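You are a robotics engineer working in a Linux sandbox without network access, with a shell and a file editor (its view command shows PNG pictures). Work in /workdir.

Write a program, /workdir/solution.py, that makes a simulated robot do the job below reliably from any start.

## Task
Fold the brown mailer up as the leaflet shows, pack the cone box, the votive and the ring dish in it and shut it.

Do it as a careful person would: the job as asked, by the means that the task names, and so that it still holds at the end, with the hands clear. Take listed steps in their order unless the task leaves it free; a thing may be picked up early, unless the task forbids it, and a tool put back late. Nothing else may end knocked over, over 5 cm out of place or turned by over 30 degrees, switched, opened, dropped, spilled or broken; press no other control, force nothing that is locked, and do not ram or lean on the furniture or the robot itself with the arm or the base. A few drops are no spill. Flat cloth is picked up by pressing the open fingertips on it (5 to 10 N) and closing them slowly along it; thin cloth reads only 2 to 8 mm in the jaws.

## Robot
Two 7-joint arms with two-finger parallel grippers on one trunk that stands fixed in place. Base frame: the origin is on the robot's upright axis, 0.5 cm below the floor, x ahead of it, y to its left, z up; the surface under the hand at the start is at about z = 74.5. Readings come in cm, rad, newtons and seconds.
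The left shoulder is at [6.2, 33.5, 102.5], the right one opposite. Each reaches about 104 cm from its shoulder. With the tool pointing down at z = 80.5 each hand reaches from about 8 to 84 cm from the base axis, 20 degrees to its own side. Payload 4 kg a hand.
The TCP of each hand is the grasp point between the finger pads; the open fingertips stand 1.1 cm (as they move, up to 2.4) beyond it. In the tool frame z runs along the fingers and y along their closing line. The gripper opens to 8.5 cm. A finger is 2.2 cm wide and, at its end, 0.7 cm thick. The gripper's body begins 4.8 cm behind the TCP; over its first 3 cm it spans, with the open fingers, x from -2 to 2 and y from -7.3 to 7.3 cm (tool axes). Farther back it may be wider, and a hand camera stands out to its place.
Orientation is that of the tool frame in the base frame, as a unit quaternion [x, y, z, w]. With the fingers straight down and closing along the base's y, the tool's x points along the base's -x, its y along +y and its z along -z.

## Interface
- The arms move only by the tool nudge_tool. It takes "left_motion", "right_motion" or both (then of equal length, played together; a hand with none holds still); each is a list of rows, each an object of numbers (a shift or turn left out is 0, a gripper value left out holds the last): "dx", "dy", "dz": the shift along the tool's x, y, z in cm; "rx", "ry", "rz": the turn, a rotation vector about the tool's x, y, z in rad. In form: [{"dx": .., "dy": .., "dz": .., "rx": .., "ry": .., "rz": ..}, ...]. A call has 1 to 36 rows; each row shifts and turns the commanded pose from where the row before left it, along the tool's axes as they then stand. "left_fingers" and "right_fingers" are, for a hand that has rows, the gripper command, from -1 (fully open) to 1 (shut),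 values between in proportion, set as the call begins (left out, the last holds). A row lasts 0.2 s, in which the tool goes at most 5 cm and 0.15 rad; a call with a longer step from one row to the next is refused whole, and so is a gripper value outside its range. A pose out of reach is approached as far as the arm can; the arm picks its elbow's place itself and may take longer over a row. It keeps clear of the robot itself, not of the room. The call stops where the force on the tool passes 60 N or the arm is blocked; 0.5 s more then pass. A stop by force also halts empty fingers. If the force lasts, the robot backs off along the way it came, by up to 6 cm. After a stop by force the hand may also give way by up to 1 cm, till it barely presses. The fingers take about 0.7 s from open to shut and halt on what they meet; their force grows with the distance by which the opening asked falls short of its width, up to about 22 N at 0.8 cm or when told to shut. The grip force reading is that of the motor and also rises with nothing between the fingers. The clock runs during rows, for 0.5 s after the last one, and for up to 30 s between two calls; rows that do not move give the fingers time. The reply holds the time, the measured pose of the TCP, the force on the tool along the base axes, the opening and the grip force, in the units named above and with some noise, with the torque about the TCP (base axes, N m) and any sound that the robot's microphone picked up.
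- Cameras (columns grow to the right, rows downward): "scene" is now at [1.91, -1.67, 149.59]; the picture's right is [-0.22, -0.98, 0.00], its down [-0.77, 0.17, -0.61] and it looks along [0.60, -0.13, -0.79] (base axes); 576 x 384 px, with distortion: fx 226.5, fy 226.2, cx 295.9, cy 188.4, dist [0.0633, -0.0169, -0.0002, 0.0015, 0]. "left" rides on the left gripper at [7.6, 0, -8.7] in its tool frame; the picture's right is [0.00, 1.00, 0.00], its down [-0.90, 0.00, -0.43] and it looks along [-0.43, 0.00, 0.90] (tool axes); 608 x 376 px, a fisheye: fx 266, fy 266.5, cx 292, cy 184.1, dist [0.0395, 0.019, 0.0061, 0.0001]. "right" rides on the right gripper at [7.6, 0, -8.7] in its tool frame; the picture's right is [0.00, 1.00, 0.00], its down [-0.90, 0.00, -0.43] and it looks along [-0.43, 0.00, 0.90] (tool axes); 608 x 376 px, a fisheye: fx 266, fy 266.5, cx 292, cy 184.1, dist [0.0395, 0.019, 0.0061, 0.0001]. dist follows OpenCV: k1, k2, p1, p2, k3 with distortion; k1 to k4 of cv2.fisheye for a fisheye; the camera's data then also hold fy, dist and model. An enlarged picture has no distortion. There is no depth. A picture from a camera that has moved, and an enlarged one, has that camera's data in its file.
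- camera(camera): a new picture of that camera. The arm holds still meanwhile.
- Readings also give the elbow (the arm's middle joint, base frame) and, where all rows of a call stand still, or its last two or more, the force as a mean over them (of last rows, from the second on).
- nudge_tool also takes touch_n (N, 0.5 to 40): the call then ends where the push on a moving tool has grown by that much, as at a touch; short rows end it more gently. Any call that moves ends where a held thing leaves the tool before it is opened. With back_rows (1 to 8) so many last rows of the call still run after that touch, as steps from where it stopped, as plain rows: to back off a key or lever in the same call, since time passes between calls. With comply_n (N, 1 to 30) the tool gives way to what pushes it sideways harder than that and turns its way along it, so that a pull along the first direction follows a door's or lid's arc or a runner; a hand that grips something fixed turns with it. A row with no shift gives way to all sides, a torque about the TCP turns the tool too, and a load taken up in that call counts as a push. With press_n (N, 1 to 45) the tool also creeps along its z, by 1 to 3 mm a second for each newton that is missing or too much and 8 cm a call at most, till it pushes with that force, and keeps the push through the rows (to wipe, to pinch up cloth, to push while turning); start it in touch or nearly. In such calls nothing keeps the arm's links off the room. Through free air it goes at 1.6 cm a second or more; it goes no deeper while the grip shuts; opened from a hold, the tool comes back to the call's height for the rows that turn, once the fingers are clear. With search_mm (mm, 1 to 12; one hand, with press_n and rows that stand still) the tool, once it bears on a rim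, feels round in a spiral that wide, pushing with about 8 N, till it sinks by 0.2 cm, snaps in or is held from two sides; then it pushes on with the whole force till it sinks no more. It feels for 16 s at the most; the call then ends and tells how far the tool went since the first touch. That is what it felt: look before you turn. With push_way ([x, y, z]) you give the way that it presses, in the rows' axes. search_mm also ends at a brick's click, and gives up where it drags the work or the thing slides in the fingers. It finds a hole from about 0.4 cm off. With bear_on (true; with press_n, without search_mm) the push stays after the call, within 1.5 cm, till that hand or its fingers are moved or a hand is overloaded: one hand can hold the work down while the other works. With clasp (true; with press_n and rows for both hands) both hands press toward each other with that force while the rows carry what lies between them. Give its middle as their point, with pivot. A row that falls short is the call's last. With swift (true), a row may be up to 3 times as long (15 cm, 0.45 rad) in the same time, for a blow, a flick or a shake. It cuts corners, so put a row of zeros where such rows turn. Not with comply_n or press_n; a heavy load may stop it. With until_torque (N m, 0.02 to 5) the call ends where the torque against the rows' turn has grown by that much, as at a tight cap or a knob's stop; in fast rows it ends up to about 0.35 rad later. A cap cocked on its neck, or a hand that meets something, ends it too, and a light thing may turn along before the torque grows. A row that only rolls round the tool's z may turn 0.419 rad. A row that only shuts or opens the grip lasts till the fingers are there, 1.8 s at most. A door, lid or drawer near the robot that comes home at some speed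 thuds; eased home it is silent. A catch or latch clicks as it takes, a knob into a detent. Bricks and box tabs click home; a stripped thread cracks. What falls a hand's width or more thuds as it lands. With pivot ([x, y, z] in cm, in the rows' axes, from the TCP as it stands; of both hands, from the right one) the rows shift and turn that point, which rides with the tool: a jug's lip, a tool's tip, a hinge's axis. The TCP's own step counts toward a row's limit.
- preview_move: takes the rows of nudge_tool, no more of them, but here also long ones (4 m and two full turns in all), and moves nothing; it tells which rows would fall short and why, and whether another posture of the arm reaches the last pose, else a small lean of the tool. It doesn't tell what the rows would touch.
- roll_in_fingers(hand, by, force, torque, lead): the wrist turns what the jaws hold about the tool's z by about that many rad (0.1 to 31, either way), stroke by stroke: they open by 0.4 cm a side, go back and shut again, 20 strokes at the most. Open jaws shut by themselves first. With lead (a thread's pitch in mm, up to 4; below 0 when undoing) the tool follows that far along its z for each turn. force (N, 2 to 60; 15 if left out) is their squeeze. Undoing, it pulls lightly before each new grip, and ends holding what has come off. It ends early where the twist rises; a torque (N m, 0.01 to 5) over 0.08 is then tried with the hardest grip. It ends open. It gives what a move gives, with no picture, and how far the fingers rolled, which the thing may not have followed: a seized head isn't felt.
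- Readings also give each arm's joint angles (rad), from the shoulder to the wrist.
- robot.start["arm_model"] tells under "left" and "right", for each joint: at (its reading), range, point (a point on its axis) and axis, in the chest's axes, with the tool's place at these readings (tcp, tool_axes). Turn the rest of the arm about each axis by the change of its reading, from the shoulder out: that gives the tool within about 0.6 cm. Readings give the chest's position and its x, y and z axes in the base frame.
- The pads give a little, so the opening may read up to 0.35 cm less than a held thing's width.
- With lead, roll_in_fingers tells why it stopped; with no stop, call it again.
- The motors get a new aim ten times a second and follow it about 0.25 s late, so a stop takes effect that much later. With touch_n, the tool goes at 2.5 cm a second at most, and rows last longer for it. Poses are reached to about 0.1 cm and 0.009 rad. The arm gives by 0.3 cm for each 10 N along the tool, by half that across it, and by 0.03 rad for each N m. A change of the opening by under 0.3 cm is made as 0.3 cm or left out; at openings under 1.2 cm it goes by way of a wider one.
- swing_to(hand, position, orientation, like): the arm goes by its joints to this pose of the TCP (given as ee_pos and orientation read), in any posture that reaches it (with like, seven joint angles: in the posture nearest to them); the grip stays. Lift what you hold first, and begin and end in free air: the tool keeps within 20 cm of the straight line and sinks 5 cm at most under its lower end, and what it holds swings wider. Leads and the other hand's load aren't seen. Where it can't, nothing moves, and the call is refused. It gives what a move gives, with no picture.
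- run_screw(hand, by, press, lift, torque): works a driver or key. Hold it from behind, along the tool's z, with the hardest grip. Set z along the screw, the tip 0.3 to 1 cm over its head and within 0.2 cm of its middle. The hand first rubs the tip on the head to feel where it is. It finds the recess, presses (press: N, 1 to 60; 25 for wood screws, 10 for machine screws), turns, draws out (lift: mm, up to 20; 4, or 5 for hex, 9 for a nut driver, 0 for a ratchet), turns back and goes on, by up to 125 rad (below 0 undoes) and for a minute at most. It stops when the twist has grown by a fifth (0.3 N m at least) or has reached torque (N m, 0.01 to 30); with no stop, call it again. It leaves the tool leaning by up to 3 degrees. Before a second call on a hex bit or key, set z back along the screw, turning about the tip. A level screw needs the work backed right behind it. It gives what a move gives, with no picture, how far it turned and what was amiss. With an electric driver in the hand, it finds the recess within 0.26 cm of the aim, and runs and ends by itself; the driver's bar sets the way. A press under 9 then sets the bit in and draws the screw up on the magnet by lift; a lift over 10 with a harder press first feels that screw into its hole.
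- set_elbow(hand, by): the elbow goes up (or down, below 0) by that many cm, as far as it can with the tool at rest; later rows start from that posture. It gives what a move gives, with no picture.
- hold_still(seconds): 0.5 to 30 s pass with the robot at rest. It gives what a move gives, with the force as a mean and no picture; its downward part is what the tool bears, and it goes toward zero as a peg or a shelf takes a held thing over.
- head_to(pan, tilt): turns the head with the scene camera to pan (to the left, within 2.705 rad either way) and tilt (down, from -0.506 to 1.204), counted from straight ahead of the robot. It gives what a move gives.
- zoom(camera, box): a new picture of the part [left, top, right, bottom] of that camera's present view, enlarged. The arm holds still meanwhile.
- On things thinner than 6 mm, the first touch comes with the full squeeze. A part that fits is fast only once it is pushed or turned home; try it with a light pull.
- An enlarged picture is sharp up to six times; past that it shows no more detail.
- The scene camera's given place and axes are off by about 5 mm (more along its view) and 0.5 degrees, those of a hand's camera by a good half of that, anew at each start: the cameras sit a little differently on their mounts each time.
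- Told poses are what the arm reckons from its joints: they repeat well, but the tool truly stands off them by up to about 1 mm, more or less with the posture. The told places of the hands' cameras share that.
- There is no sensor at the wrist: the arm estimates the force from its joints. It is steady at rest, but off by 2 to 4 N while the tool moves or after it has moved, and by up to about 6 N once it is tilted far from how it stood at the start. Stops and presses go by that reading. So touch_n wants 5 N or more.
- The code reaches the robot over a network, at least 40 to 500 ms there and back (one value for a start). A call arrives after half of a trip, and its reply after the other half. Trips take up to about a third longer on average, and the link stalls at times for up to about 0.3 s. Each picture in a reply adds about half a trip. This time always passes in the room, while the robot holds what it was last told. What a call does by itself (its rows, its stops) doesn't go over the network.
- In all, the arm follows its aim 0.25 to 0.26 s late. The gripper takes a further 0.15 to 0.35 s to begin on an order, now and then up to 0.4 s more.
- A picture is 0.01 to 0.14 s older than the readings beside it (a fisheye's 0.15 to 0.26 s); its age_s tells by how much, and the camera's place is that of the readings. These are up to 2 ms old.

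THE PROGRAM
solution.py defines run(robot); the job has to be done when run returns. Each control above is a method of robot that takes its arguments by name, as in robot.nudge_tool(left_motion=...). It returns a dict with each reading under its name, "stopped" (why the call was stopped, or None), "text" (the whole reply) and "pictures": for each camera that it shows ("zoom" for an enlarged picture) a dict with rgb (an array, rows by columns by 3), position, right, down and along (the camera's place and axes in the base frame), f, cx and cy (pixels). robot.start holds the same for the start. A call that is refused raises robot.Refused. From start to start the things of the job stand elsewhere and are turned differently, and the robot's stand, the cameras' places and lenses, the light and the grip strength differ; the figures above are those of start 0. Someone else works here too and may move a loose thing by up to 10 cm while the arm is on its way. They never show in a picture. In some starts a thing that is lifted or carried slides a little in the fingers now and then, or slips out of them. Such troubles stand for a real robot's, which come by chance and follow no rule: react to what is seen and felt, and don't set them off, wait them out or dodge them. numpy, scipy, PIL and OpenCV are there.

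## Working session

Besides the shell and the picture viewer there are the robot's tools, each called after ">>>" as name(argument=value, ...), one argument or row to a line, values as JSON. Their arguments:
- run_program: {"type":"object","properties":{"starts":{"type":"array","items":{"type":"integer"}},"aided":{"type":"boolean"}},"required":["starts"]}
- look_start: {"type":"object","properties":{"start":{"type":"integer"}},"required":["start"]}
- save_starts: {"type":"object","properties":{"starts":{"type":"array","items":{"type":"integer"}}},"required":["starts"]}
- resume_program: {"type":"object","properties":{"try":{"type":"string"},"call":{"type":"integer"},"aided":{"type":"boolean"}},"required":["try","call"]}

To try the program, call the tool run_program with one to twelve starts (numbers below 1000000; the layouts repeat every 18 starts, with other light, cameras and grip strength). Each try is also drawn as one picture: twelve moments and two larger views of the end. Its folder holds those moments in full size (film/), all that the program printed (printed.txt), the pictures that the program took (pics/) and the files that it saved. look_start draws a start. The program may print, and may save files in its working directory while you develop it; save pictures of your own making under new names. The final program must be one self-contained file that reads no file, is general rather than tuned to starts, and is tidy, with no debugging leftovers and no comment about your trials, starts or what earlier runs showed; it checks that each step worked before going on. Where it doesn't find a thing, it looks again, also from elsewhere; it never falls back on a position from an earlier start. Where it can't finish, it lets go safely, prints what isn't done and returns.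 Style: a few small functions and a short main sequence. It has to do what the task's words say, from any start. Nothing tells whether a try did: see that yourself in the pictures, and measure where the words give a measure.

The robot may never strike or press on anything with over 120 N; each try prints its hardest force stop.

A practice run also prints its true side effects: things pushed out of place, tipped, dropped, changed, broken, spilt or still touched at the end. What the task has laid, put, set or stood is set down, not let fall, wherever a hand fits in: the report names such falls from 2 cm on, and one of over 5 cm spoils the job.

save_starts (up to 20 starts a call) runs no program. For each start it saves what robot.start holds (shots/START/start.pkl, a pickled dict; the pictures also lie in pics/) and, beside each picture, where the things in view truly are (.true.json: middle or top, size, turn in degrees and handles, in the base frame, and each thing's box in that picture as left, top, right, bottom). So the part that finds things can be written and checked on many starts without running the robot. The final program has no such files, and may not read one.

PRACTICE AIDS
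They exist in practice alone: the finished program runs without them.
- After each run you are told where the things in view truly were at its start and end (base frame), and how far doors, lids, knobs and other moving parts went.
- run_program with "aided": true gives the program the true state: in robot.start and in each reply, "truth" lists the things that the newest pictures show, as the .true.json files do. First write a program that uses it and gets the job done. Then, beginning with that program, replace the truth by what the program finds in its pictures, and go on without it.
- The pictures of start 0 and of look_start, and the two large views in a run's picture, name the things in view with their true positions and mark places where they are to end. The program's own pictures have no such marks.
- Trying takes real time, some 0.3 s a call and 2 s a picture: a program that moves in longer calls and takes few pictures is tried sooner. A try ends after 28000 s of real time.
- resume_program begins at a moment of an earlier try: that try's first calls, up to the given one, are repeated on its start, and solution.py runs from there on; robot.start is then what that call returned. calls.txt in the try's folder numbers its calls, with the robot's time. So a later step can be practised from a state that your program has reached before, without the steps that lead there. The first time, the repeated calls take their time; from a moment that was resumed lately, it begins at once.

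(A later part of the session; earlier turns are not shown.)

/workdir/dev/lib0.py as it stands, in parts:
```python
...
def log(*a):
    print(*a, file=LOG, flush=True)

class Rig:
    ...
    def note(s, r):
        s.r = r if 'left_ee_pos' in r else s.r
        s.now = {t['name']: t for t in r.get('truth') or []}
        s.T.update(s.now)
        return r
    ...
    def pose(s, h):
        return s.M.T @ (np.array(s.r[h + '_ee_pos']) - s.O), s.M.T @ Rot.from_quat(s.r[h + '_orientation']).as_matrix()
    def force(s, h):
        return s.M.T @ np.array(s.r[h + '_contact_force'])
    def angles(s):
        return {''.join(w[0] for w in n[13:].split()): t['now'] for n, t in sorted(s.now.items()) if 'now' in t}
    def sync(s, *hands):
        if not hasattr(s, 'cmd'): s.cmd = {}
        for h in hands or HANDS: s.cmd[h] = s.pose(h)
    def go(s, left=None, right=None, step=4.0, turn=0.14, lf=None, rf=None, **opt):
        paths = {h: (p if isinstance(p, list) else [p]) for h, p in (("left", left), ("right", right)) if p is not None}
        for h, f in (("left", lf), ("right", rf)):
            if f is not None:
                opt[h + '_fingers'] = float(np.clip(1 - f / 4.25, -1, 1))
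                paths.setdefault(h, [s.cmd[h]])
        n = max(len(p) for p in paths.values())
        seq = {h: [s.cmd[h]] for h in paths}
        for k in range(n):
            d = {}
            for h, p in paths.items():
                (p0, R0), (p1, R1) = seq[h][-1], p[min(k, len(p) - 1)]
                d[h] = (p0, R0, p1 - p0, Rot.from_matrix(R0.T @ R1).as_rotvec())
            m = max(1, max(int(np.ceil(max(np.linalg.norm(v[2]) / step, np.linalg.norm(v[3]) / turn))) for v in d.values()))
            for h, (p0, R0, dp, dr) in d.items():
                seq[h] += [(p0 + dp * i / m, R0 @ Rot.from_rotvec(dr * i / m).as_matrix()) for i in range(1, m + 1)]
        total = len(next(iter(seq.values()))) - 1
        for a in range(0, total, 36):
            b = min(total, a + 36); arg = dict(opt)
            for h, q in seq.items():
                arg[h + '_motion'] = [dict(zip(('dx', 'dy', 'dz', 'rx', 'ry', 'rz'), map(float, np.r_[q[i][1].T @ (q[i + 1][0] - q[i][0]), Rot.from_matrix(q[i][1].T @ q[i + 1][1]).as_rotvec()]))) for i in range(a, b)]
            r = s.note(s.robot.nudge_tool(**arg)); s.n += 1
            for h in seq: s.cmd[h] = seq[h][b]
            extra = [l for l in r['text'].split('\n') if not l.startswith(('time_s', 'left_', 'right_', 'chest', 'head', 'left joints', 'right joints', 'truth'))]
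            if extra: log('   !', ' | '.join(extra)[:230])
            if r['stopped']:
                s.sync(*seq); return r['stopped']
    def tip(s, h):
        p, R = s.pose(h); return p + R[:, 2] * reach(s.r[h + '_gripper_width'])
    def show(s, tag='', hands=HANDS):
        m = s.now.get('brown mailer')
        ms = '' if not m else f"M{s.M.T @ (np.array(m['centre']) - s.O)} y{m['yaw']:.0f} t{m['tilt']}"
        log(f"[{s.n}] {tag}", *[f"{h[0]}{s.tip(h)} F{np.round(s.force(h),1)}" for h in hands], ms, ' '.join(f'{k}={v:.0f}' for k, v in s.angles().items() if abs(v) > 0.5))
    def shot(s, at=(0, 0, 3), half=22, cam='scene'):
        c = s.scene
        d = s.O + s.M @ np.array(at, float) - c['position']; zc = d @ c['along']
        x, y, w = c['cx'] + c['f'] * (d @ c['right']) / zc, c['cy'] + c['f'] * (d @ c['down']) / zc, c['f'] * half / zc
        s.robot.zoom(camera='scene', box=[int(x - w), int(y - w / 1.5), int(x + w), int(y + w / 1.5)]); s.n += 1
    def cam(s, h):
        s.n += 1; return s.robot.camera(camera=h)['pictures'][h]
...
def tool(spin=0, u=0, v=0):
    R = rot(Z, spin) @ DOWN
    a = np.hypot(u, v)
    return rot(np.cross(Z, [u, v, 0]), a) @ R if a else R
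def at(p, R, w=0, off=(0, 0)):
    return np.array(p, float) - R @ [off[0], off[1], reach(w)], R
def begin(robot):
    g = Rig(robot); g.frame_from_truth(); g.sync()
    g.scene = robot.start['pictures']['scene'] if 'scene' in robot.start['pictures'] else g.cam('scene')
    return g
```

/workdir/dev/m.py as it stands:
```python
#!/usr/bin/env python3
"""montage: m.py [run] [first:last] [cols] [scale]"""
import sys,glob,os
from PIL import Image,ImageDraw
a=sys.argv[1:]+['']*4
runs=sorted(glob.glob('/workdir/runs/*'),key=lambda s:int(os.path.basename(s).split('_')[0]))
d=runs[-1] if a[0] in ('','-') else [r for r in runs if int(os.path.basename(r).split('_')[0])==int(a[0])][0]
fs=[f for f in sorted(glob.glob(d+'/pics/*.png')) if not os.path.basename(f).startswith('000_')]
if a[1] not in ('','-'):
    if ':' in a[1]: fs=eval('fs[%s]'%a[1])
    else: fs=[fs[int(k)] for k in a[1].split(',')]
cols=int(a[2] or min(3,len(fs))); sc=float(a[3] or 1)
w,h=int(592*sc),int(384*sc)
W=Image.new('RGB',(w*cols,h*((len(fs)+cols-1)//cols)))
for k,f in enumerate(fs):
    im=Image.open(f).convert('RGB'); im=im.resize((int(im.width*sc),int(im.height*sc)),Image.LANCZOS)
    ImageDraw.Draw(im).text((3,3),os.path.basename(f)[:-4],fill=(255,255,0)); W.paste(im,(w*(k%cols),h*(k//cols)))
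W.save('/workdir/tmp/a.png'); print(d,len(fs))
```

```bash
cd /workdir && dev/l; dev/m.py
```

```text
/workdir/runs/004_start0
   ! left hand out of reach, approached as far as the arm can: row 12 (row 12: joint 7 at its end (1 is at the shoulder); short by 1.5 cm and 0.105 rad)
   ! left hand out of reach, approached as far as the arm can: row 2 (row 2: joint 7 at its end (1 is at the shoulder); short by 0.5 cm and 0.0 rad)
[2]  l[1.75 7.2  7.49] F[-0.3 -0.5 -0.3] r[-13.85  -8.54   7.99] F[-0.8 -0.8  1.3] M[0.  0.  0.2] y-86 t0 
   ! stopped in row 17 (left hand): the force on the tool changed by as much as was asked; the commanded pose now lies on the row's line, as far along as the tool got
[4] touchL l[2.02 7.56 0.88] F[-0.1  1.   0.7] r[-13.85  -8.52   8.01] F[-0.6 -0.1 -0.5] M[-0.1   0.01  0.2 ] y-86 t0 
[5] press l[2.03 7.54 0.82] F[-3.6  0.3  8.6] r[-13.87  -8.52   8.01] F[-0.6 -0.2 -0.5] M[-0.01 -0.1   0.2 ] y-86 t0 
   ! stopped in row 19 (right hand): the force on the tool changed by as much as was asked; the commanded pose now lies on the row's line, as far along as the tool got
[8] touchR l[2.06 7.56 0.87] F[-1.5  0.8  0.6] r[-13.98  -4.97  -0.02] F[-1.  -1.2  2.1] M[0.  0.  0.2] y-86 t0 
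[9]  l[2.05 7.55 0.87] F[-1.2  0.7  0.5] r[-13.66  -5.08  -0.03] F[-1.3 -0.8  0.2] M[0.  0.  0.2] y-86 t0 
[10] u-13.2 l[2.05 7.55 0.87] F[-1.1  0.6  0.6] r[-13.16  -5.02  -0.01] F[-2.  -0.1 -0.2] M[0.  0.  0.2] y-86 t0 
[11] u-13.0 l[2.05 7.55 0.87] F[-1.4  0.7  0.7] r[-13.05  -5.05   0.02] F[-1.6  0.8 -1.1] M[0.  0.  0.2] y-86 t0 
[12] u-12.9 l[2.05 7.56 0.87] F[-1.2  0.7  0.7] r[-12.89  -4.99   0.03] F[-1.3 -0.1  0.4] M[0.  0.  0.2] y-86 t0 
[13] u-12.8 l[2.06 7.56 0.87] F[-1.   1.   0.4] r[-12.86  -5.07   0.03] F[-1.6  1.  -0.7] M[0.  0.  0.2] y-86 t0 
[14] u-12.7 l[2.06 7.56 0.87] F[-1.   0.8  0.6] r[-12.8   -5.06   0.09] F[-3.8  0.1  1.7] M[0.  0.  0.2] y-86 t0 
[15] u-12.6 l[2.06 7.57 0.87] F[-0.8  1.2  0.6] r[-12.73  -5.04   0.14] F[-4.9  0.8  3.8] M[0.  0.  0.2] y-86 t0 
[17] a3 l[2.06 7.57 0.87] F[-0.9  1.2  0.6] r[-12.6   -5.01   0.34] F[-1.4 -1.1  0.6] M[0.  0.  0.2] y-86 t0 
[18] a6 l[2.06 7.57 0.87] F[-0.7  1.3  0.6] r[-12.56  -5.     0.6 ] F[-0.4 -0.7  0.5] M[0.  0.  0.2] y-86 t0 
[19] a10 l[2.06 7.57 0.87] F[-1.2  1.2  0.6] r[-12.52  -5.04   1.03] F[-1.8 -0.4 -1.7] M[0.  0.  0.2] y-86 t0 
[20] a15 l[2.06 7.57 0.87] F[-1.1  1.4  0.7] r[-12.39  -5.07   1.56] F[-0.4 -0.8 -0.8] M[0.  0.  0.2] y-86 t0 
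[21] a20 l[2.06 7.57 0.87] F[-1.1  1.4  0.8] r[-12.25  -5.04   2.01] F[-1.3  0.2 -0.6] M[0.  0.  0.2] y-86 t0 
[22] a30 l[2.06 7.57 0.87] F[-0.9  1.1  0.5] r[-11.83  -5.02   3.05] F[-0.1  0.6  0. ] M[0.  0.  0.2] y-86 t0 
[23] a45 l[2.06 7.57 0.87] F[-1.2  1.2  0.7] r[-10.87  -5.03   4.23] F[-0.6  0.  -2.4] M[0.  0.  0.2] y-86 t0 
[25] release l[2.06 7.57 0.87] F[-1.1  1.3  0.5] r[-15.03  -5.11   2.99] F[-0.  -1.6  1. ] M[0.  0.  0.2] y-86 t0 
[25] 5s l[2.05 7.57 0.87] F[-1.3  1.4  0.7] r[-14.98  -5.11   3.  ] F[ 0.1 -1.8  1. ] M[0.  0.  0.2] y-86 t0 
[25] 25s l[2.05 7.57 0.87] F[-1.   1.2  0.7] r[-14.98  -5.11   3.  ] F[ 0.2 -1.8  0.9] M[0.  0.  0.2] y-86 t0 
/workdir/runs/004_start0 2
```

```bash
cd /workdir
sed -i "s/if r\['stopped'\]:/if r['stopped'] or 'out of reach' in r['text']:/; s/return r\['stopped'\]/return r['stopped'] or 'short'/" dev/lib0.py
cat > dev/e3.py <<'E'
def run(robot):
    g = begin(robot)
    P=np.array([-15.5,14,0.])
    g.go(left=at(P+[0,0,5],tool()), lf=0, right=at(P+[0,-15,4],tool(-270,v=-55))) if 0 else None
    g.go(left=at(P+[0,0,5],tool()), lf=0, right=at(P+[0,-25,25],tool(-140)))
    g.go(right=at(P+[0,-15,15],tool(-270,v=-60)))
    g.go(right=at(P+[0,-10,6],tool(-270,v=-75),8.5))
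    for (u,v) in [(0,0),(5,0),(10,0),(20,0),(30,0),(-10,0),(-20,0),(-30,0),(0,5),(0,10),(0,20),(0,30),(0,40),(0,50)]:
        R=tool(0,u,v)
        g.go(left=at(P+[0,0,1.3],R)); g.sync()
        if (u,v)==(0,0):
            g.cam('right'); robot.zoom(camera='right',box=[240,150,340,215]); robot.zoom(camera='left',box=[245,200,345,265]); g.n+=2
        g.go(left=at(P+[0,0,-0.5],R),step=0.1,touch_n=5)
        p,Rm=g.pose('left')
        log(u,v,'tipz %.3f'%g.tip('left')[2],'tcp %.3f'%p[2], Rm[2], g.force('left'), 'box pred %.3f'%(1.1*abs(Rm[2,0])+0.7*abs(Rm[2,1])))
        g.go(left=at(P+[0,0,2],R))
E
cat dev/lib0.py dev/e3.py > solution.py
```

```text
(no output)
```

>>> run_program(
  starts=[0],
  aided=true,
)

```text
start 0: the program ran to its end; ended at 90 s after 48 calls; force stops 0; side effects: none; picture: runs/005_start0/film.png
truly, at the start (base frame, cm): brown mailer middle [46.7, -16.1, 74.7], turned -86.0 degrees; cone box middle [60.7, -36.4, 75.5], turned -120.0 degrees; brown mailer inside top [47.1, -16.1, 74.8], turned -86.0 degrees; votive middle [53.0, 10.9, 75.6], turned -176.0 degrees; ring dish middle [70.8, -34.3, 75.4], turned 152.0 degrees; drain pin middle [47.6, 18.8, 77.3], turned -89.0 degrees; drain pin middle [42.8, 18.7, 77.3], turned -89.0 degrees; brown mailer left inner wall middle [45.2, 3.2, 74.7], turned to 0.0 degrees (shut 90.0, open 0.0); drain pin middle [52.4, 18.9, 77.3], turned -89.0 degrees; brown mailer left wall top middle [45.5, -0.1, 74.7], turned to 0.0 degrees (shut 90.0, open 0.0); pin block middle [47.6, 18.8, 75.6], turned -89.0 degrees; brown mailer left outer wall middle [45.7, -3.5, 74.7], turned to 0.0 degrees (shut 90.0, open 0.0); brown mailer left back ear middle [54.8, -3.5, 74.7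], turned to 0.0 degrees (shut 90.0, open 0.0); brown mailer left front ear middle [36.7, -4.8, 74.7], turned to -0.0 degrees (shut 90.0, open 0.0); brown mailer right inner wall middle [48.1, -35.4, 74.7], turned to 0.0 degrees (shut 90.0, open 0.0); planter core middle [45.4, 26.2, 76.7], turned 91.0 degrees
truly, at the end (base frame, cm): brown mailer middle [46.7, -16.1, 74.7], turned -86.0 degrees; cone box middle [60.7, -36.4, 75.5], turned -120.0 degrees; brown mailer inside top [47.1, -16.1, 74.8], turned -86.0 degrees; votive middle [53.0, 10.9, 75.6], turned -176.0 degrees; ring dish middle [70.8, -34.3, 75.4], turned 152.0 degrees; brown mailer left front ear middle [36.7, -4.8, 74.7], turned to -0.0 degrees (shut 90.0, open 0.0); brown mailer front wall middle [37.5, -16.8, 74.7], turned to 0.0 degrees (shut 90.0, open 0.0); brown mailer left wall top middle [45.5, -0.1, 74.7], turned to 0.0 degrees (shut 90.0, open 0.0); brown mailer left outer wall middle [45.7, -3.5, 74.7], turned to 0.0 degrees (shut 90.0, open 0.0); brown mailer left inner wall middle [45.2, 3.2, 74.7], turned to 0.0 degrees (shut 90.0, open 0.0); brown mailer right front ear middle [38.5, -28.7, 74.7], turned to -0.0 degrees (shut 90.0, open 0.0); brown mailer right outer wall middle [47.6, -28.7, 74.7], turned to 0.0 degrees (shut 90.0, open 0.0); drain pin middle [42.8, 18.7, 77.3], turned -89.0 degrees; brown mailer left back ear middle [54.8, -3.5, 74.7], turned to 0.0 degrees (shut 90.0, open 0.0); brown mailer right wall top middle [47.9, -32.1, 74.7], turned to 0.0 degrees (shut 90.0, open 0.0); brown mailer back wall middle [55.8, -15.4, 74.7], turned to -0.0 degrees (shut 90.0, open 0.0)
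truly, parts that move: brown mailer left inner wall turns from 90 (shut) to 0 (open) degrees: 0 at the start, 0 to 0 on the way, 0 at the end; brown mailer left wall top turns from 90 (shut) to 0 (open) degrees: 0 at the start, 0 to 0 on the way, 0 at the end; brown mailer left outer wall turns from 90 (shut) to 0 (open) degrees: 0 at the start, 0 to 0 on the way, 0 at the end; brown mailer left back ear turns from 90 (shut) to 0 (open) degrees: 0 at the start, 0 to 0 on the way, 0 at the end; brown mailer left front ear turns from 90 (shut) to 0 (open) degrees: -0 at the start, -0 to -0 on the way, -0 at the end; brown mailer right inner wall turns from 90 (shut) to 0 (open) degrees: 0 at the start, 0 to 0 on the way, 0 at the end; brown mailer front wall turns from 90 (shut) to 0 (open) degrees: 0 at the start, 0 to 0 on the way, 0 at the end; brown mailer right front ear turns from 90 (shut) to 0 (open) degrees: -0 at the start, -0 to -0 on the way, -0 at the end
```

```bash
cd /workdir && dev/l | grep -v 'force on the tool changed'; dev/m.py
```

```text
/workdir/runs/005_start0
   ! right hand out of reach, approached as far as the arm can: row 10 (row 10: joint 6, 7 at its end (1 is at the shoulder); short by 0.6 cm and 0.07 rad) | stops so far: 1 | stopped in row 10 (left hand): the arm was blocked (arm nea
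   ! stops so far: 1
   ! stops so far: 1
   ! stops so far: 1
0 0 tipz 0.018 tcp 2.430 [ 0. -0. -1.] [-0.91  1.27  1.4 ] box pred 0.001
   ! stops so far: 1
   ! stops so far: 1
5 0 tipz 0.118 tcp 2.520 [ 0.09  0.   -1.  ] [-0.62  1.15  0.2 ] box pred 0.099
   ! stops so far: 1
   ! stops so far: 1
10 0 tipz 0.205 tcp 2.580 [ 0.17 -0.   -0.98] [-0.88  1.77  0.2 ] box pred 0.192
   ! stops so far: 1
   ! stops so far: 1
20 0 tipz 0.403 tcp 2.670 [ 0.34 -0.   -0.94] [-0.6   0.04  0.  ] box pred 0.375
   ! stops so far: 1
   ! stops so far: 1
30 0 tipz 0.567 tcp 2.660 [ 0.5   0.   -0.87] [-2.74  0.99 -0.5 ] box pred 0.549
   ! stops so far: 1
   ! stops so far: 1
-10 0 tipz 0.184 tcp 2.560 [-0.17  0.   -0.99] [0.69 1.25 1.9 ] box pred 0.190
   ! stops so far: 1
   ! stops so far: 1
-20 0 tipz 0.363 tcp 2.630 [-0.34 -0.   -0.94] [0.13 1.8  0.4 ] box pred 0.377
   ! stops so far: 1
   ! stops so far: 1
-30 0 tipz 0.545 tcp 2.630 [-0.5   0.   -0.86] [0.65 0.66 0.7 ] box pred 0.555
   ! stops so far: 1
   ! stops so far: 1
0 5 tipz 0.018 tcp 2.420 [ 0.01 -0.09 -1.  ] [ 0.4  -0.03  0.1 ] box pred 0.067
   ! stops so far: 1
   ! stops so far: 1
0 10 tipz 0.087 tcp 2.460 [ 0.   -0.18 -0.98] [ 0.16 -0.51  1.  ] box pred 0.125
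   ! stops so far: 1
   ! stops so far: 1
0 20 tipz 0.148 tcp 2.420 [-0.   -0.34 -0.94] [ 0.44 -0.83 -0.8 ] box pred 0.235
   ! stops so far: 1
   ! stops so far: 1
0 30 tipz 0.227 tcp 2.310 [ 0.   -0.5  -0.86] [-1.21  1.29  1.7 ] box pred 0.353
   ! stops so far: 1
   ! stops so far: 1
0 40 tipz 0.303 tcp 2.160 [ 0.   -0.64 -0.77] [ 0.25 -0.72 -0.3 ] box pred 0.448
   ! stops so far: 1
   ! stops so far: 1
0 50 tipz 0.450 tcp 1.990 [-0.01 -0.77 -0.64] [ 1.2   0.02 -0.7 ] box pred 0.545
   ! stops so far: 1
/workdir/runs/005_start0 3
```

View /workdir/tmp/a.png

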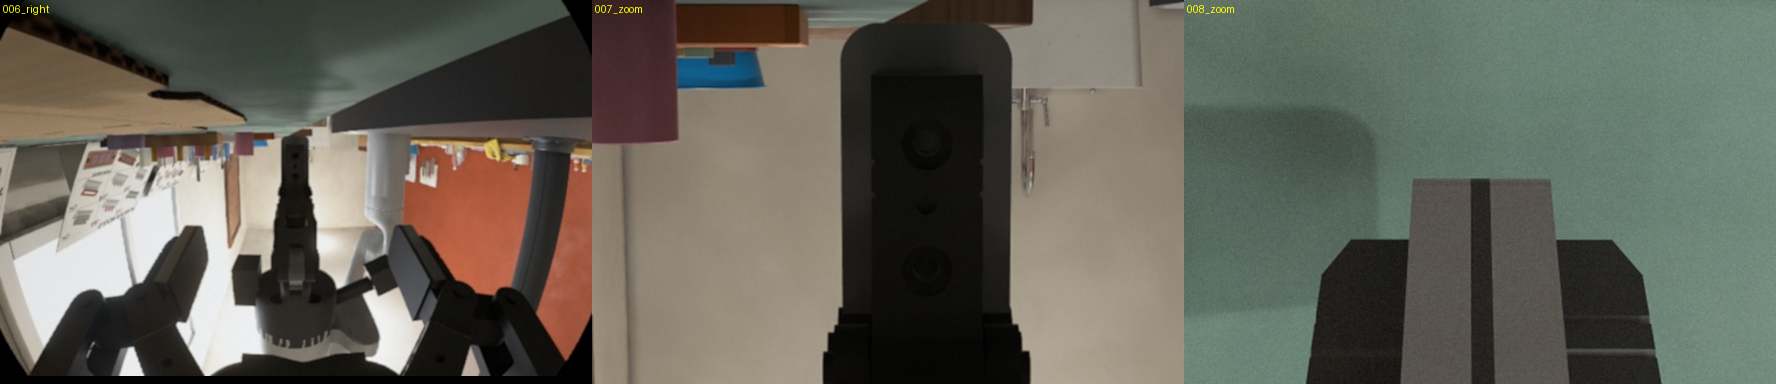

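```bash
cd /workdir
cat > dev/cv.py <<'E'
import numpy as np, cv2, json
def load(f):
    c=json.load(open(f[:-4]+'.json')); c['rgb']=cv2.imread(f)[:,:,::-1].copy(); return c
def project(c,P):
    d=np.asarray(P,float)-c['position']; z=d@np.array(c['along']); x=d@np.array(c['right'])/z; y=d@np.array(c['down'])/z
    k=c.get('dist')
    if c.get('model')=='fisheye':
        r=np.hypot(x,y)+1e-9; t=np.arctan(r); s=t*(1+k[0]*t**2+k[1]*t**4+k[2]*t**6+k[3]*t**8)/r; x,y=x*s,y*s
    elif k is not None and len(k):
        r2=x*x+y*y; s=1+k[0]*r2+k[1]*r2**2+k[4]*r2**3
        x,y=x*s+2*k[2]*x*y+k[3]*(r2+2*x*x), y*s+k[2]*(r2+2*y*y)+2*k[3]*x*y
    return np.stack([c['cx']+c['f']*x,c['cy']+c.get('fy',c['f'])*y],-1)
def rectify(c,O,yaw,z,ur,vr,ppc):
    u=np.arange(ur[1],ur[0],-1/ppc); v=np.arange(vr[1],vr[0],-1/ppc); V,U=np.meshgrid(v,u); a=np.radians(yaw)
    P=np.stack([O[0]+U*np.cos(a)-V*np.sin(a),O[1]+U*np.sin(a)+V*np.cos(a),0*U+z],-1)
    m=project(c,P).astype(np.float32); return cv2.remap(c['rgb'],m[...,0],m[...,1],cv2.INTER_CUBIC)
E
cat > dev/e4.py <<'E'
def run(robot):
    g = begin(robot)
    g.go(left=at((-3,30,25),tool(),8.5),right=at((8,-8,24),tool(),8.5))
    for (u,v) in [(0,-12),(18,-8),(28,-6),(0,0)]:
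        g.go(right=at((u,v,20),tool(),8.5)); robot.zoom(camera='right',box=[172,50,412,200]); g.n+=1
    RR = tool(0, v=-20)
    g.go(right=at((2,-3,1.0),RR), rf=0, left=at((0,26,10),tool(),4), lf=4)
    g.go(right=[g.cmd['right']]*8, press_n=15, bear_on=True); g.show('bear')
    w=g.r['left_gripper_width']; log(w)
    for lean in (15,):
        R=tool(0,v=lean); off=(0,w/2)
        A=lambda v,z: at((0,v,z),R,w,off)
        g.go(left=A(23.2,1.0)); g.sync('left')
        g.go(left=A(23.2,-0.5),step=0.1,touch_n=5)
        e=lambda: g.tip('left')+g.pose('left')[1][:,1]*w/2
        z=e()[2]+0.02; log('edge z',z)
        for v in (22.6,22.4,22.3,22.2,22.1,22.0,21.9,21.8):
            g.go(left=A(v,z)); g.show(f'v{v} {e()}')
            if g.force('left')[1]>4: break
        for h in (0.2,0.4,0.7,1.0,1.5,2,3):
            g.go(left=A(v-(8-np.sqrt(64-h*h)),z+h),step=0.3); g.show(f'h{h} {e()}')
        g.shot((0,12,2),14)
        g.go(left=A(24,4)); g.show('release')
E
sed -i "s/'right joints', 'truth'))\]/'right joints', 'truth', 'stops so far')) and 'changed by as much' not in l]/" dev/lib0.py
cat dev/lib0.py dev/e4.py > solution.py
```

```text
(no output)
```

>>> run_program(
  starts=[0],
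  aided=true,
)

```text
start 0: the program ran to its end; ended at 36 s after 28 calls; force stops 0; side effects: mailer is still touched; picture: runs/006_start0/film.png
truly, at the start (base frame, cm): brown mailer middle [46.7, -16.1, 74.7], turned -86.0 degrees; cone box middle [60.7, -36.4, 75.5], turned -120.0 degrees; brown mailer inside top [47.1, -16.1, 74.8], turned -86.0 degrees; votive middle [53.0, 10.9, 75.6], turned -176.0 degrees; ring dish middle [70.8, -34.3, 75.4], turned 152.0 degrees; drain pin middle [47.6, 18.8, 77.3], turned -89.0 degrees; drain pin middle [42.8, 18.7, 77.3], turned -89.0 degrees; brown mailer left inner wall middle [45.2, 3.2, 74.7], turned to 0.0 degrees (shut 90.0, open 0.0); drain pin middle [52.4, 18.9, 77.3], turned -89.0 degrees; brown mailer left wall top middle [45.5, -0.1, 74.7], turned to 0.0 degrees (shut 90.0, open 0.0); pin block middle [47.6, 18.8, 75.6], turned -89.0 degrees; brown mailer left outer wall middle [45.7, -3.5, 74.7], turned to 0.0 degrees (shut 90.0, open 0.0); brown mailer left back ear middle [54.8, -3.5, 74.7], turned to 0.0 degrees (shut 90.0, open 0.0); brown mailer left front ear middle [36.7, -4.8, 74.7], turned to -0.0 degrees (shut 90.0, open 0.0); brown mailer right inner wall middle [48.1, -35.4, 74.7], turned to 0.0 degrees (shut 90.0, open 0.0); planter core middle [45.4, 26.2, 76.7], turned 91.0 degrees
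truly, at the end (base frame, cm): brown mailer middle [46.7, -16.1, 74.7], turned -86.0 degrees; cone box middle [60.7, -36.4, 75.5], turned -120.0 degrees; brown mailer inside top [47.1, -16.0, 74.8], turned -86.0 degrees; votive middle [53.0, 10.9, 75.6], turned -176.0 degrees; ring dish middle [70.8, -34.3, 75.4], turned 152.0 degrees; brown mailer left inner wall middle [45.3, 3.2, 74.7], turned to 0.1 degrees (shut 90.0, open 0.0); brown mailer back wall middle [55.9, -15.4, 74.7], turned to 0.0 degrees (shut 90.0, open 0.0); brown mailer left wall top middle [45.5, -0.1, 74.7], turned to -0.0 degrees (shut 90.0, open 0.0); brown mailer right outer wall middle [47.6, -28.7, 74.7], turned to 0.0 degrees (shut 90.0, open 0.0); brown mailer right back ear middle [56.6, -27.3, 74.7], turned to 0.0 degrees (shut 90.0, open 0.0); brown mailer left outer wall middle [45.8, -3.5, 74.7], turned to 0.0 degrees (shut 90.0, open 0.0); brown mailer front wall middle [37.6, -16.8, 74.7], turned to 0.0 degrees (shut 90.0, open 0.0); brown mailer right wall top middle [47.9, -32.1, 74.7], turned to -0.0 degrees (shut 90.0, open 0.0); drain pin middle [42.8, 18.7, 77.3], turned -89.0 degrees; drain pin middle [47.6, 18.8, 77.3], turned -89.0 degrees; pin block middle [47.6, 18.8, 75.6], turned -89.0 degrees
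truly, parts that move: brown mailer left inner wall turns from 90 (shut) to 0 (open) degrees: 0 at the start, 0 to 6.9 on the way, 0.1 at the end; brown mailer left wall top turns from 90 (shut) to 0 (open) degrees: 0 at the start, 0 to 7.4 on the way, -0 at the end; brown mailer left outer wall turns from 90 (shut) to 0 (open) degrees: 0 at the start, 0 to 6.6 on the way, 0 at the end; brown mailer left back ear turns from 90 (shut) to 0 (open) degrees: 0 at the start, 0 to 0 on the way, 0 at the end; brown mailer left front ear turns from 90 (shut) to 0 (open) degrees: -0 at the start, -0 to -0 on the way, 0 at the end; brown mailer right inner wall turns from 90 (shut) to 0 (open) degrees: 0 at the start, 0 to 0 on the way, 0 at the end; brown mailer right back ear turns from 90 (shut) to 0 (open) degrees: 0 at the start, 0 to 0 on the way, 0 at the end; brown mailer back wall turns from 90 (shut) to 0 (open) degrees: -0 at the start, -0 to -0 on the way, 0 at the end
```

```bash
cd /workdir && dev/l; cat runs/006*/pics/003_zoom.json; python3 -c "
import sys,glob; sys.path.insert(0,'dev')
from cv import *
fs=sorted(glob.glob('runs/006*/pics/*zoom.png'))
out=[]
for f,ur,vr in ((fs[0],(-14,10),(-24,0)),(fs[1],(5,29),(-18,0)),(fs[2],(13,37),(-16,0))):
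    im=rectify(load(f),(46.7,-16.1),4.35,74.8,ur,vr,32)
    for u in range(ur[0],ur[1]):
        for v in range(vr[0],vr[1]):
            cv2.circle(im,((vr[1]-v)*32,(ur[1]-u)*32),1,(255,255,255),-1)
        cv2.putText(im,str(u),(2,(ur[1]-u)*32+4),0,0.4,(255,255,0))
    for v in range(vr[0],vr[1]): cv2.putText(im,str(-v),((vr[1]-v)*32-6,12),0,0.4,(255,255,0))
    out.append(im)
cv2.imwrite('tmp/a.png',np.hstack(out)[:,:,::-1])
"
```

```text
/workdir/runs/006_start0
   ! right hand out of reach, approached as far as the arm can: row 3 (row 3: joint 7 at its end (1 is at the shoulder); short by 1.8 cm and 0.0 rad)
[11] bear l[-0.08 26.01 10.  ] F[-1.6  1.1 -1. ] r[ 2.26 -2.77  0.27] F[-3.8 -3.3 16.3] M[0.  0.  0.2] y-86 t0 
4.0
edge z 0.18854704689184285
[14] v22.6 [ 0.   22.58  0.16] l[ 0.   20.65  0.68] F[ 1.1  0.7 -2.4] r[ 2.26 -2.76  0.28] F[-3.1 -3.  14.3] M[0.  0.  0.2] y-86 t0 
[15] v22.4 [ 0.03 22.45  0.14] l[ 0.03 20.52  0.66] F[ 1.2  0.9 -0.3] r[ 2.26 -2.76  0.28] F[-3.2 -3.2 14.5] M[0.  0.  0.2] y-86 t0 
[16] v22.3 [ 0.05 22.32  0.14] l[ 0.05 20.39  0.66] F[ 0.2  1.8 -0.5] r[ 2.26 -2.76  0.28] F[-3.2 -3.2 14.4] M[0.  0.  0.2] y-86 t0 
[17] v22.2 [-0.   22.22  0.17] l[-0.   20.28  0.69] F[-0.4  1.8 -0.9] r[ 2.27 -2.76  0.28] F[-3.3 -3.1 14.5] M[0.  0.  0.2] y-86 t0 
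[18] v22.1 [ 0.03 22.17  0.21] l[ 0.03 20.24  0.72] F[-2.   3.3 -0.1] r[ 2.27 -2.75  0.28] F[-3.1 -3.1 14.4] M[0.  0.  0.2] y-86 t0 
[19] v22.0 [ 0.02 22.12  0.2 ] l[ 0.03 20.19  0.72] F[-0.8  4.6 -0.5] r[ 2.27 -2.75  0.28] F[-3.2 -3.1 14.5] M[0.  0.  0.2] y-86 t0 
[20] h0.2 [ 0.04 22.12  0.3 ] l[ 0.05 20.19  0.82] F[-0.8  4.  -1.2] r[ 2.27 -2.75  0.28] F[-3.1 -3.1 14.4] M[0.  0.  0.2] y-86 t0 
[21] h0.4 [ 0.03 22.12  0.57] l[ 0.03 20.18  1.09] F[ 0.3  3.6 -1.7] r[ 2.27 -2.75  0.28] F[-3.1 -3.1 14.4] M[0.  0.  0.2] y-86 t0 low=1 lwt=1
[22] h0.7 [ 0.   22.09  0.85] l[ 0.   20.15  1.37] F[ 1.3  4.8 -2.1] r[ 2.27 -2.75  0.28] F[-2.8 -3.  13.7] M[0.  0.  0.2] y-86 t0 liw=1 low=2 lwt=1
[23] h1.0 [ 0.03 22.07  1.06] l[ 0.03 20.13  1.58] F[-0.5  3.9 -1.9] r[ 2.28 -2.75  0.28] F[-3.  -3.1 14.4] M[0.  0.  0.2] y-86 t0 liw=2 low=2 lwt=2
[24] h1.5 [ 0.03 21.96  1.64] l[ 0.03 20.03  2.15] F[-1.2  4.4 -2. ] r[ 2.28 -2.75  0.28] F[-3.1 -3.1 14.3] M[0.  0.  0.2] y-86 t0 liw=4 low=3 lwt=4
[25] h2 [ 0.02 21.89  2.15] l[ 0.01 19.96  2.66] F[-0.4  4.4 -0.5] r[ 2.28 -2.75  0.28] F[-3.  -3.1 14.5] M[0.  0.  0.2] y-86 t0 liw=5 low=4 lwt=5
[26] h3 [ 0.01 21.61  3.16] l[ 0.02 19.68  3.67] F[-0.6  5.8 -1.1] r[ 2.28 -2.75  0.28] F[-2.9 -3.  14.3] M[0.  0.  0.2] y-86 t0 liw=7 low=7 lwt=7
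[28] release l[-0.01 22.04  4.52] F[ 0.9 -0.5 -1.7] r[ 2.27 -2.75  0.28] F[-3.2 -3.4 14.3] M[0.  0.  0.2] y-86 t0 
{"position": [39.91, -28.62, 104.24], "right": [-0.0721, 0.9974, -0.0047], "down": [0.8983, 0.0669, 0.4342], "along": [0.4333, 0.0271, -0.9009], "f": 584.9, "cx": 303.8, "cy": 454.7, "age_s": 0.207}
```

View /workdir/tmp/a.png

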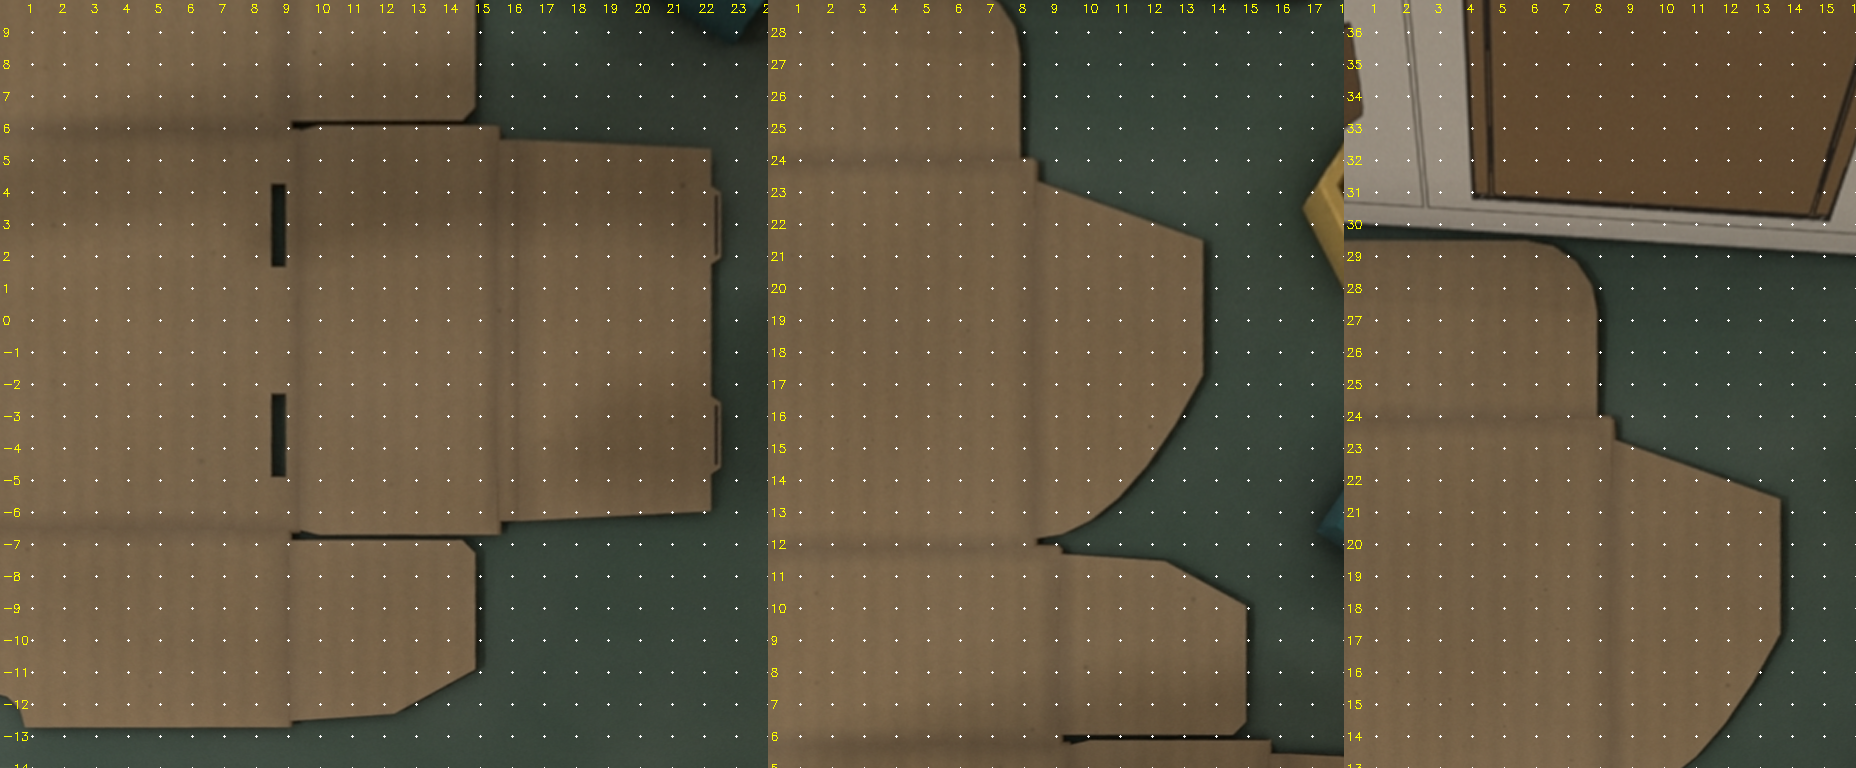

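```bash
cd /workdir
cat > dev/e5.py <<'E'
def run(robot):
    g = begin(robot)
    RR = tool(-40, v=-35)
    R=tool(90,u=-15); w=4; off=(0,w/2)
    A=lambda u,z: at((u,5,z),R,w,off)
    def arc(a,r): return A(-6.15-r*np.cos(np.radians(a)),0.17+r*np.sin(np.radians(a)))
    g.go(right=at((3,-6,1.5),RR), rf=0, left=A(-13.2,10), lf=4)
    g.go(right=at((3,-6,0),RR),step=0.2,touch_n=5)
    g.go(right=[g.cmd['right']]*4, press_n=15, bear_on=True, push_way=list(RR.T@-Z)); g.show('bear')
    g.go(left=A(-13.2,1.0)); g.sync('left')
    g.go(left=A(-13.2,-0.5),step=0.1,touch_n=5); g.show('touch')
    g.go(left=[arc(0,7),arc(0,6.0)],step=0.3); g.show('in')
    rr=lambda a: np.interp(a,[0,30,55],[6.0,6.0,5.2])
    g.go(left=[arc(a,rr(a)) for a in range(3,46,3)]); g.show('45')
    g.go(left=[arc(a,rr(a)) for a in range(48,61,3)]); g.show('60')
    last=60
    for top,back in ((60,35),(75,35),(90,35),(110,45),(130,60),(150,70),(165,70)):
        g.go(left=[arc(a,5.2) for a in np.linspace(last,top,10)]+[arc(top,5.2)]*3); g.show(f'top{top}',['left'])
        g.go(left=[arc(a,np.interp(a,[30,55],[5.7,5.2])) for a in np.linspace(top,back,10)]); g.show(f'back',['left']); last=back
        if top in (90,130):
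            for s in (3,10,30):
                g.note(robot.hold_still(seconds=s)); g.n+=1; g.show(f'{s}s',['left'])
    g.shot((0,0,2),18)
E
cat dev/lib0.py dev/e5.py > solution.py
```

```text
(no output)
```

>>> run_program(
  starts=[0],
  aided=true,
)

```text
start 0: the program ran to its end; ended at 151 s after 29 calls; force stops 0; side effects: mailer is still touched; picture: runs/007_start0/film.png
truly, at the start (base frame, cm): brown mailer middle [46.7, -16.1, 74.7], turned -86.0 degrees; cone box middle [60.7, -36.4, 75.5], turned -120.0 degrees; brown mailer inside top [47.1, -16.1, 74.8], turned -86.0 degrees; votive middle [53.0, 10.9, 75.6], turned -176.0 degrees; ring dish middle [70.8, -34.3, 75.4], turned 152.0 degrees; drain pin middle [47.6, 18.8, 77.3], turned -89.0 degrees; drain pin middle [42.8, 18.7, 77.3], turned -89.0 degrees; brown mailer left inner wall middle [45.2, 3.2, 74.7], turned to 0.0 degrees (shut 90.0, open 0.0); drain pin middle [52.4, 18.9, 77.3], turned -89.0 degrees; brown mailer left wall top middle [45.5, -0.1, 74.7], turned to 0.0 degrees (shut 90.0, open 0.0); pin block middle [47.6, 18.8, 75.6], turned -89.0 degrees; brown mailer left outer wall middle [45.7, -3.5, 74.7], turned to 0.0 degrees (shut 90.0, open 0.0); brown mailer left back ear middle [54.8, -3.5, 74.7], turned to 0.0 degrees (shut 90.0, open 0.0); brown mailer left front ear middle [36.7, -4.8, 74.7], turned to -0.0 degrees (shut 90.0, open 0.0); brown mailer right inner wall middle [48.1, -35.4, 74.7], turned to 0.0 degrees (shut 90.0, open 0.0); planter core middle [45.4, 26.2, 76.7], turned 91.0 degrees
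truly, at the end (base frame, cm): brown mailer middle [46.7, -16.1, 74.7], turned -86.0 degrees; cone box middle [60.7, -36.4, 75.5], turned -120.0 degrees; brown mailer inside top [47.1, -16.1, 74.8], turned -86.0 degrees; votive middle [53.0, 10.9, 75.6], turned -176.0 degrees; ring dish middle [70.8, -34.3, 75.4], turned 152.0 degrees; brown mailer right outer wall middle [47.7, -28.7, 74.7], turned to 0.0 degrees (shut 90.0, open 0.0); brown mailer right back ear middle [56.7, -27.3, 74.7], turned to 0.0 degrees (shut 90.0, open 0.0); brown mailer right wall top middle [48.0, -32.1, 74.7], turned to -0.0 degrees (shut 90.0, open 0.0); brown mailer front wall middle [37.6, -16.8, 74.7], turned to -0.0 degrees (shut 90.0, open 0.0); brown mailer back wall middle [55.9, -15.4, 74.7], turned to 0.0 degrees (shut 90.0, open 0.0); brown mailer left front ear middle [36.8, -4.9, 74.7], turned to -0.0 degrees (shut 90.0, open 0.0); brown mailer left outer wall middle [45.8, -3.5, 74.7], turned to -0.0 degrees (shut 90.0, open 0.0); brown mailer right inner wall middle [48.3, -35.4, 74.7], turned to -0.0 degrees (shut 90.0, open 0.0); brown mailer right front ear middle [38.6, -28.8, 74.7], turned to 0.0 degrees (shut 90.0, open 0.0); brown mailer left wall top middle [45.5, -0.1, 74.7], turned to -0.0 degrees (shut 90.0, open 0.0); brown mailer right lid wing middle [65.9, -25.3, 74.7], turned to 0.0 degrees (shut 90.0, open 0.0)
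truly, parts that move: brown mailer left inner wall turns from 90 (shut) to 0 (open) degrees: 0 at the start, 0 to 0 on the way, 0 at the end; brown mailer left wall top turns from 90 (shut) to 0 (open) degrees: 0 at the start, 0 to 0 on the way, -0 at the end; brown mailer left outer wall turns from 90 (shut) to 0 (open) degrees: 0 at the start, 0 to 0 on the way, -0 at the end; brown mailer left back ear turns from 90 (shut) to 0 (open) degrees: 0 at the start, 0 to 0 on the way, -0 at the end; brown mailer left front ear turns from 90 (shut) to 0 (open) degrees: -0 at the start, -0 to -0 on the way, -0 at the end; brown mailer right inner wall turns from 90 (shut) to 0 (open) degrees: 0 at the start, 0 to 0 on the way, -0 at the end; brown mailer right outer wall turns from 90 (shut) to 0 (open) degrees: 0 at the start, 0 to 0 on the way, 0 at the end; brown mailer right back ear turns from 90 (shut) to 0 (open) degrees: 0 at the start, 0 to 0 on the way, 0 at the end
```

```bash
cd /workdir && dev/l
```

```text
/workdir/runs/007_start0
[3] bear l[-11.33   5.03  10.52] F[1.1 1.1 0. ] r[ 3.01 -6.    0.68] F[-4.7 -0.1 15.6] M[0.  0.  0.2] y-86 t0 
[5] touch l[-11.36   4.98   0.68] F[ 0.5  0.8 -0.6] r[ 3.02 -6.    0.68] F[-4.5 -0.1 15.6] M[0.  0.  0.2] y-86 t0 
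[6] in l[-10.26   5.01   0.75] F[-1.  3.  1.] r[ 3.03 -6.    0.68] F[-4.4  0.  15.6] M[0.  0.  0.2] y-86 t0 
[7] 45 l[-8.01  5.03  4.65] F[-0.3  1.2 -1.2] r[ 3.03 -6.    0.68] F[-4.4 -0.1 15.6] M[0.  0.  0.2] y-86 t0 
[8] 60 l[-6.72  4.97  5.21] F[-0.4  2.  -0.9] r[ 3.04 -6.    0.68] F[-4.3 -0.1 15.7] M[0.  0.  0.2] y-86 t0 
[9] top60 l[-6.73  4.99  5.19] F[-0.4  1.8 -1.1] M[0.  0.  0.2] y-86 t0 
[10] back l[-8.71  5.07  3.88] F[ 0.4  2.2 -0.2] M[0.  0.  0.2] y-86 t0 
[11] top75 l[-5.49  5.05  5.73] F[-0.2  1.7 -0.8] M[0.  0.  0.2] y-86 t0 
[12] back l[-8.69  5.05  3.94] F[ 1.4  1.3 -1. ] M[0.  0.  0.2] y-86 t0 
[13] top90 l[-4.09  5.03  5.94] F[-0.2  1.4 -0.3] M[0.  0.  0.2] y-86 t0 
[14] back l[-8.72  5.11  3.86] F[ 1.4  1.1 -0.8] M[0.  0.  0.2] y-86 t0 
[15] 3s l[-8.73  5.06  3.89] F[ 1.7  0.9 -0.2] M[0.  0.  0.2] y-86 t0 
[16] 10s l[-8.73  5.06  3.89] F[ 1.8  0.9 -0.4] M[0.  0.  0.2] y-86 t0 
[17] 30s l[-8.73  5.06  3.89] F[ 1.7  0.9 -0.3] M[0.  0.  0.2] y-86 t0 
[18] top110 l[-2.36  5.04  5.5 ] F[-1.   1.2 -0.8] M[0.  0.  0.2] y-86 t0 
[19] back l[-7.99  5.08  4.48] F[ 2.4  1.  -0.3] M[0.  0.  0.2] y-86 t0 
[20] top130 l[-0.8   5.04  4.61] F[0.3 2.2 0.2] M[0.  0.  0.2] y-86 t0 
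[21] back l[-6.74  5.    5.22] F[ 1.   0.6 -0.8] M[0.  0.  0.2] y-86 t0 
[22] 3s l[-6.72  5.02  5.22] F[ 1.2  1.  -0.9] M[0.  0.  0.2] y-86 t0 
[23] 10s l[-6.72  5.02  5.22] F[ 1.1  0.9 -0.6] M[0.  0.  0.2] y-86 t0 
[24] 30s l[-6.72  5.02  5.22] F[ 1.1  0.9 -0.8] M[0.  0.  0.2] y-86 t0 
[25] top150 l[0.35 5.07 3.28] F[-0.1  1.1  0.2] M[0.  0.  0.2] y-86 t0 
[26] back l[-5.95  5.01  5.56] F[ 1.8  1.8 -0.1] M[0.  0.  0.2] y-86 t0 
[27] top165 l[0.85 5.07 2.  ] F[-0.6  1.5  0.6] M[0.  0.  0.2] y-86 t0 
[28] back l[-5.93  4.99  5.6 ] F[ 1.7  1.5 -0.9] M[0.  0.  0.2] y-86 t0 
```

```bash
cd /workdir && cat > dev/e5.py <<'E'
def run(robot):
    g = begin(robot)
    RR = tool(-40, v=-35)
    R=tool(90,u=-7); w=5; off=(0,w/2)
    A=lambda u,z: at((u,5,z),R,w,off)
    e=lambda: g.tip('left')+g.pose('left')[1][:,1]*w/2
    def arc(a,r): return A(-6.15-r*np.cos(np.radians(a)),z0+r*np.sin(np.radians(a)))
    g.go(right=at((3,-6,1.5),RR), rf=0, left=A(-13.2,10), lf=w)
    g.go(right=at((3,-6,0),RR),step=0.2,touch_n=5)
    g.go(right=[g.cmd['right']]*4, press_n=15, bear_on=True, push_way=list(RR.T@-Z)); g.show('bear')
    g.go(left=A(-13.2,1.0)); g.sync('left')
    g.go(left=A(-13.2,-0.5),step=0.1,touch_n=5); g.show(f'touch {e()}',['left']); z0=e()[2]-0.05
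    for r in (6.5,6.3,6.2,6.1,6.0,5.9):
        g.go(left=[arc(0,r)],step=0.15); g.show(f'in {r} {e()}',['left'])
    rr=lambda a: np.interp(a,[0,30,55],[5.9,5.9,5.2])
    g.go(left=[arc(a,rr(a)) for a in range(2,16,2)]); g.show('14',['left'])
    if g.angles()['fw']<3: return
    g.go(left=[arc(a,rr(a)) for a in range(18,46,3)]); g.show('45',['left'])
    g.go(left=[arc(a,rr(a)) for a in range(48,61,3)])
    last=60
    for top,back in ((60,35),(75,35),(90,35),(110,45),(130,60),(150,70),(165,70)):
        g.go(left=[arc(a,5.2) for a in np.linspace(last,top,10)]+[arc(top,5.2)]*3); g.show(f'top{top}',['left'])
        g.go(left=[arc(a,np.interp(a,[30,55],[5.7,5.2])) for a in np.linspace(top,back,10)]); g.show(f'back',[]); last=back
        if top in (90,130):
            for s in (3,10,30):
                g.note(robot.hold_still(seconds=s)); g.n+=1; g.show(f'{s}s',[])
    g.shot((0,0,2),18)
E
cat dev/lib0.py dev/e5.py > solution.py
```

```text
(no output)
```

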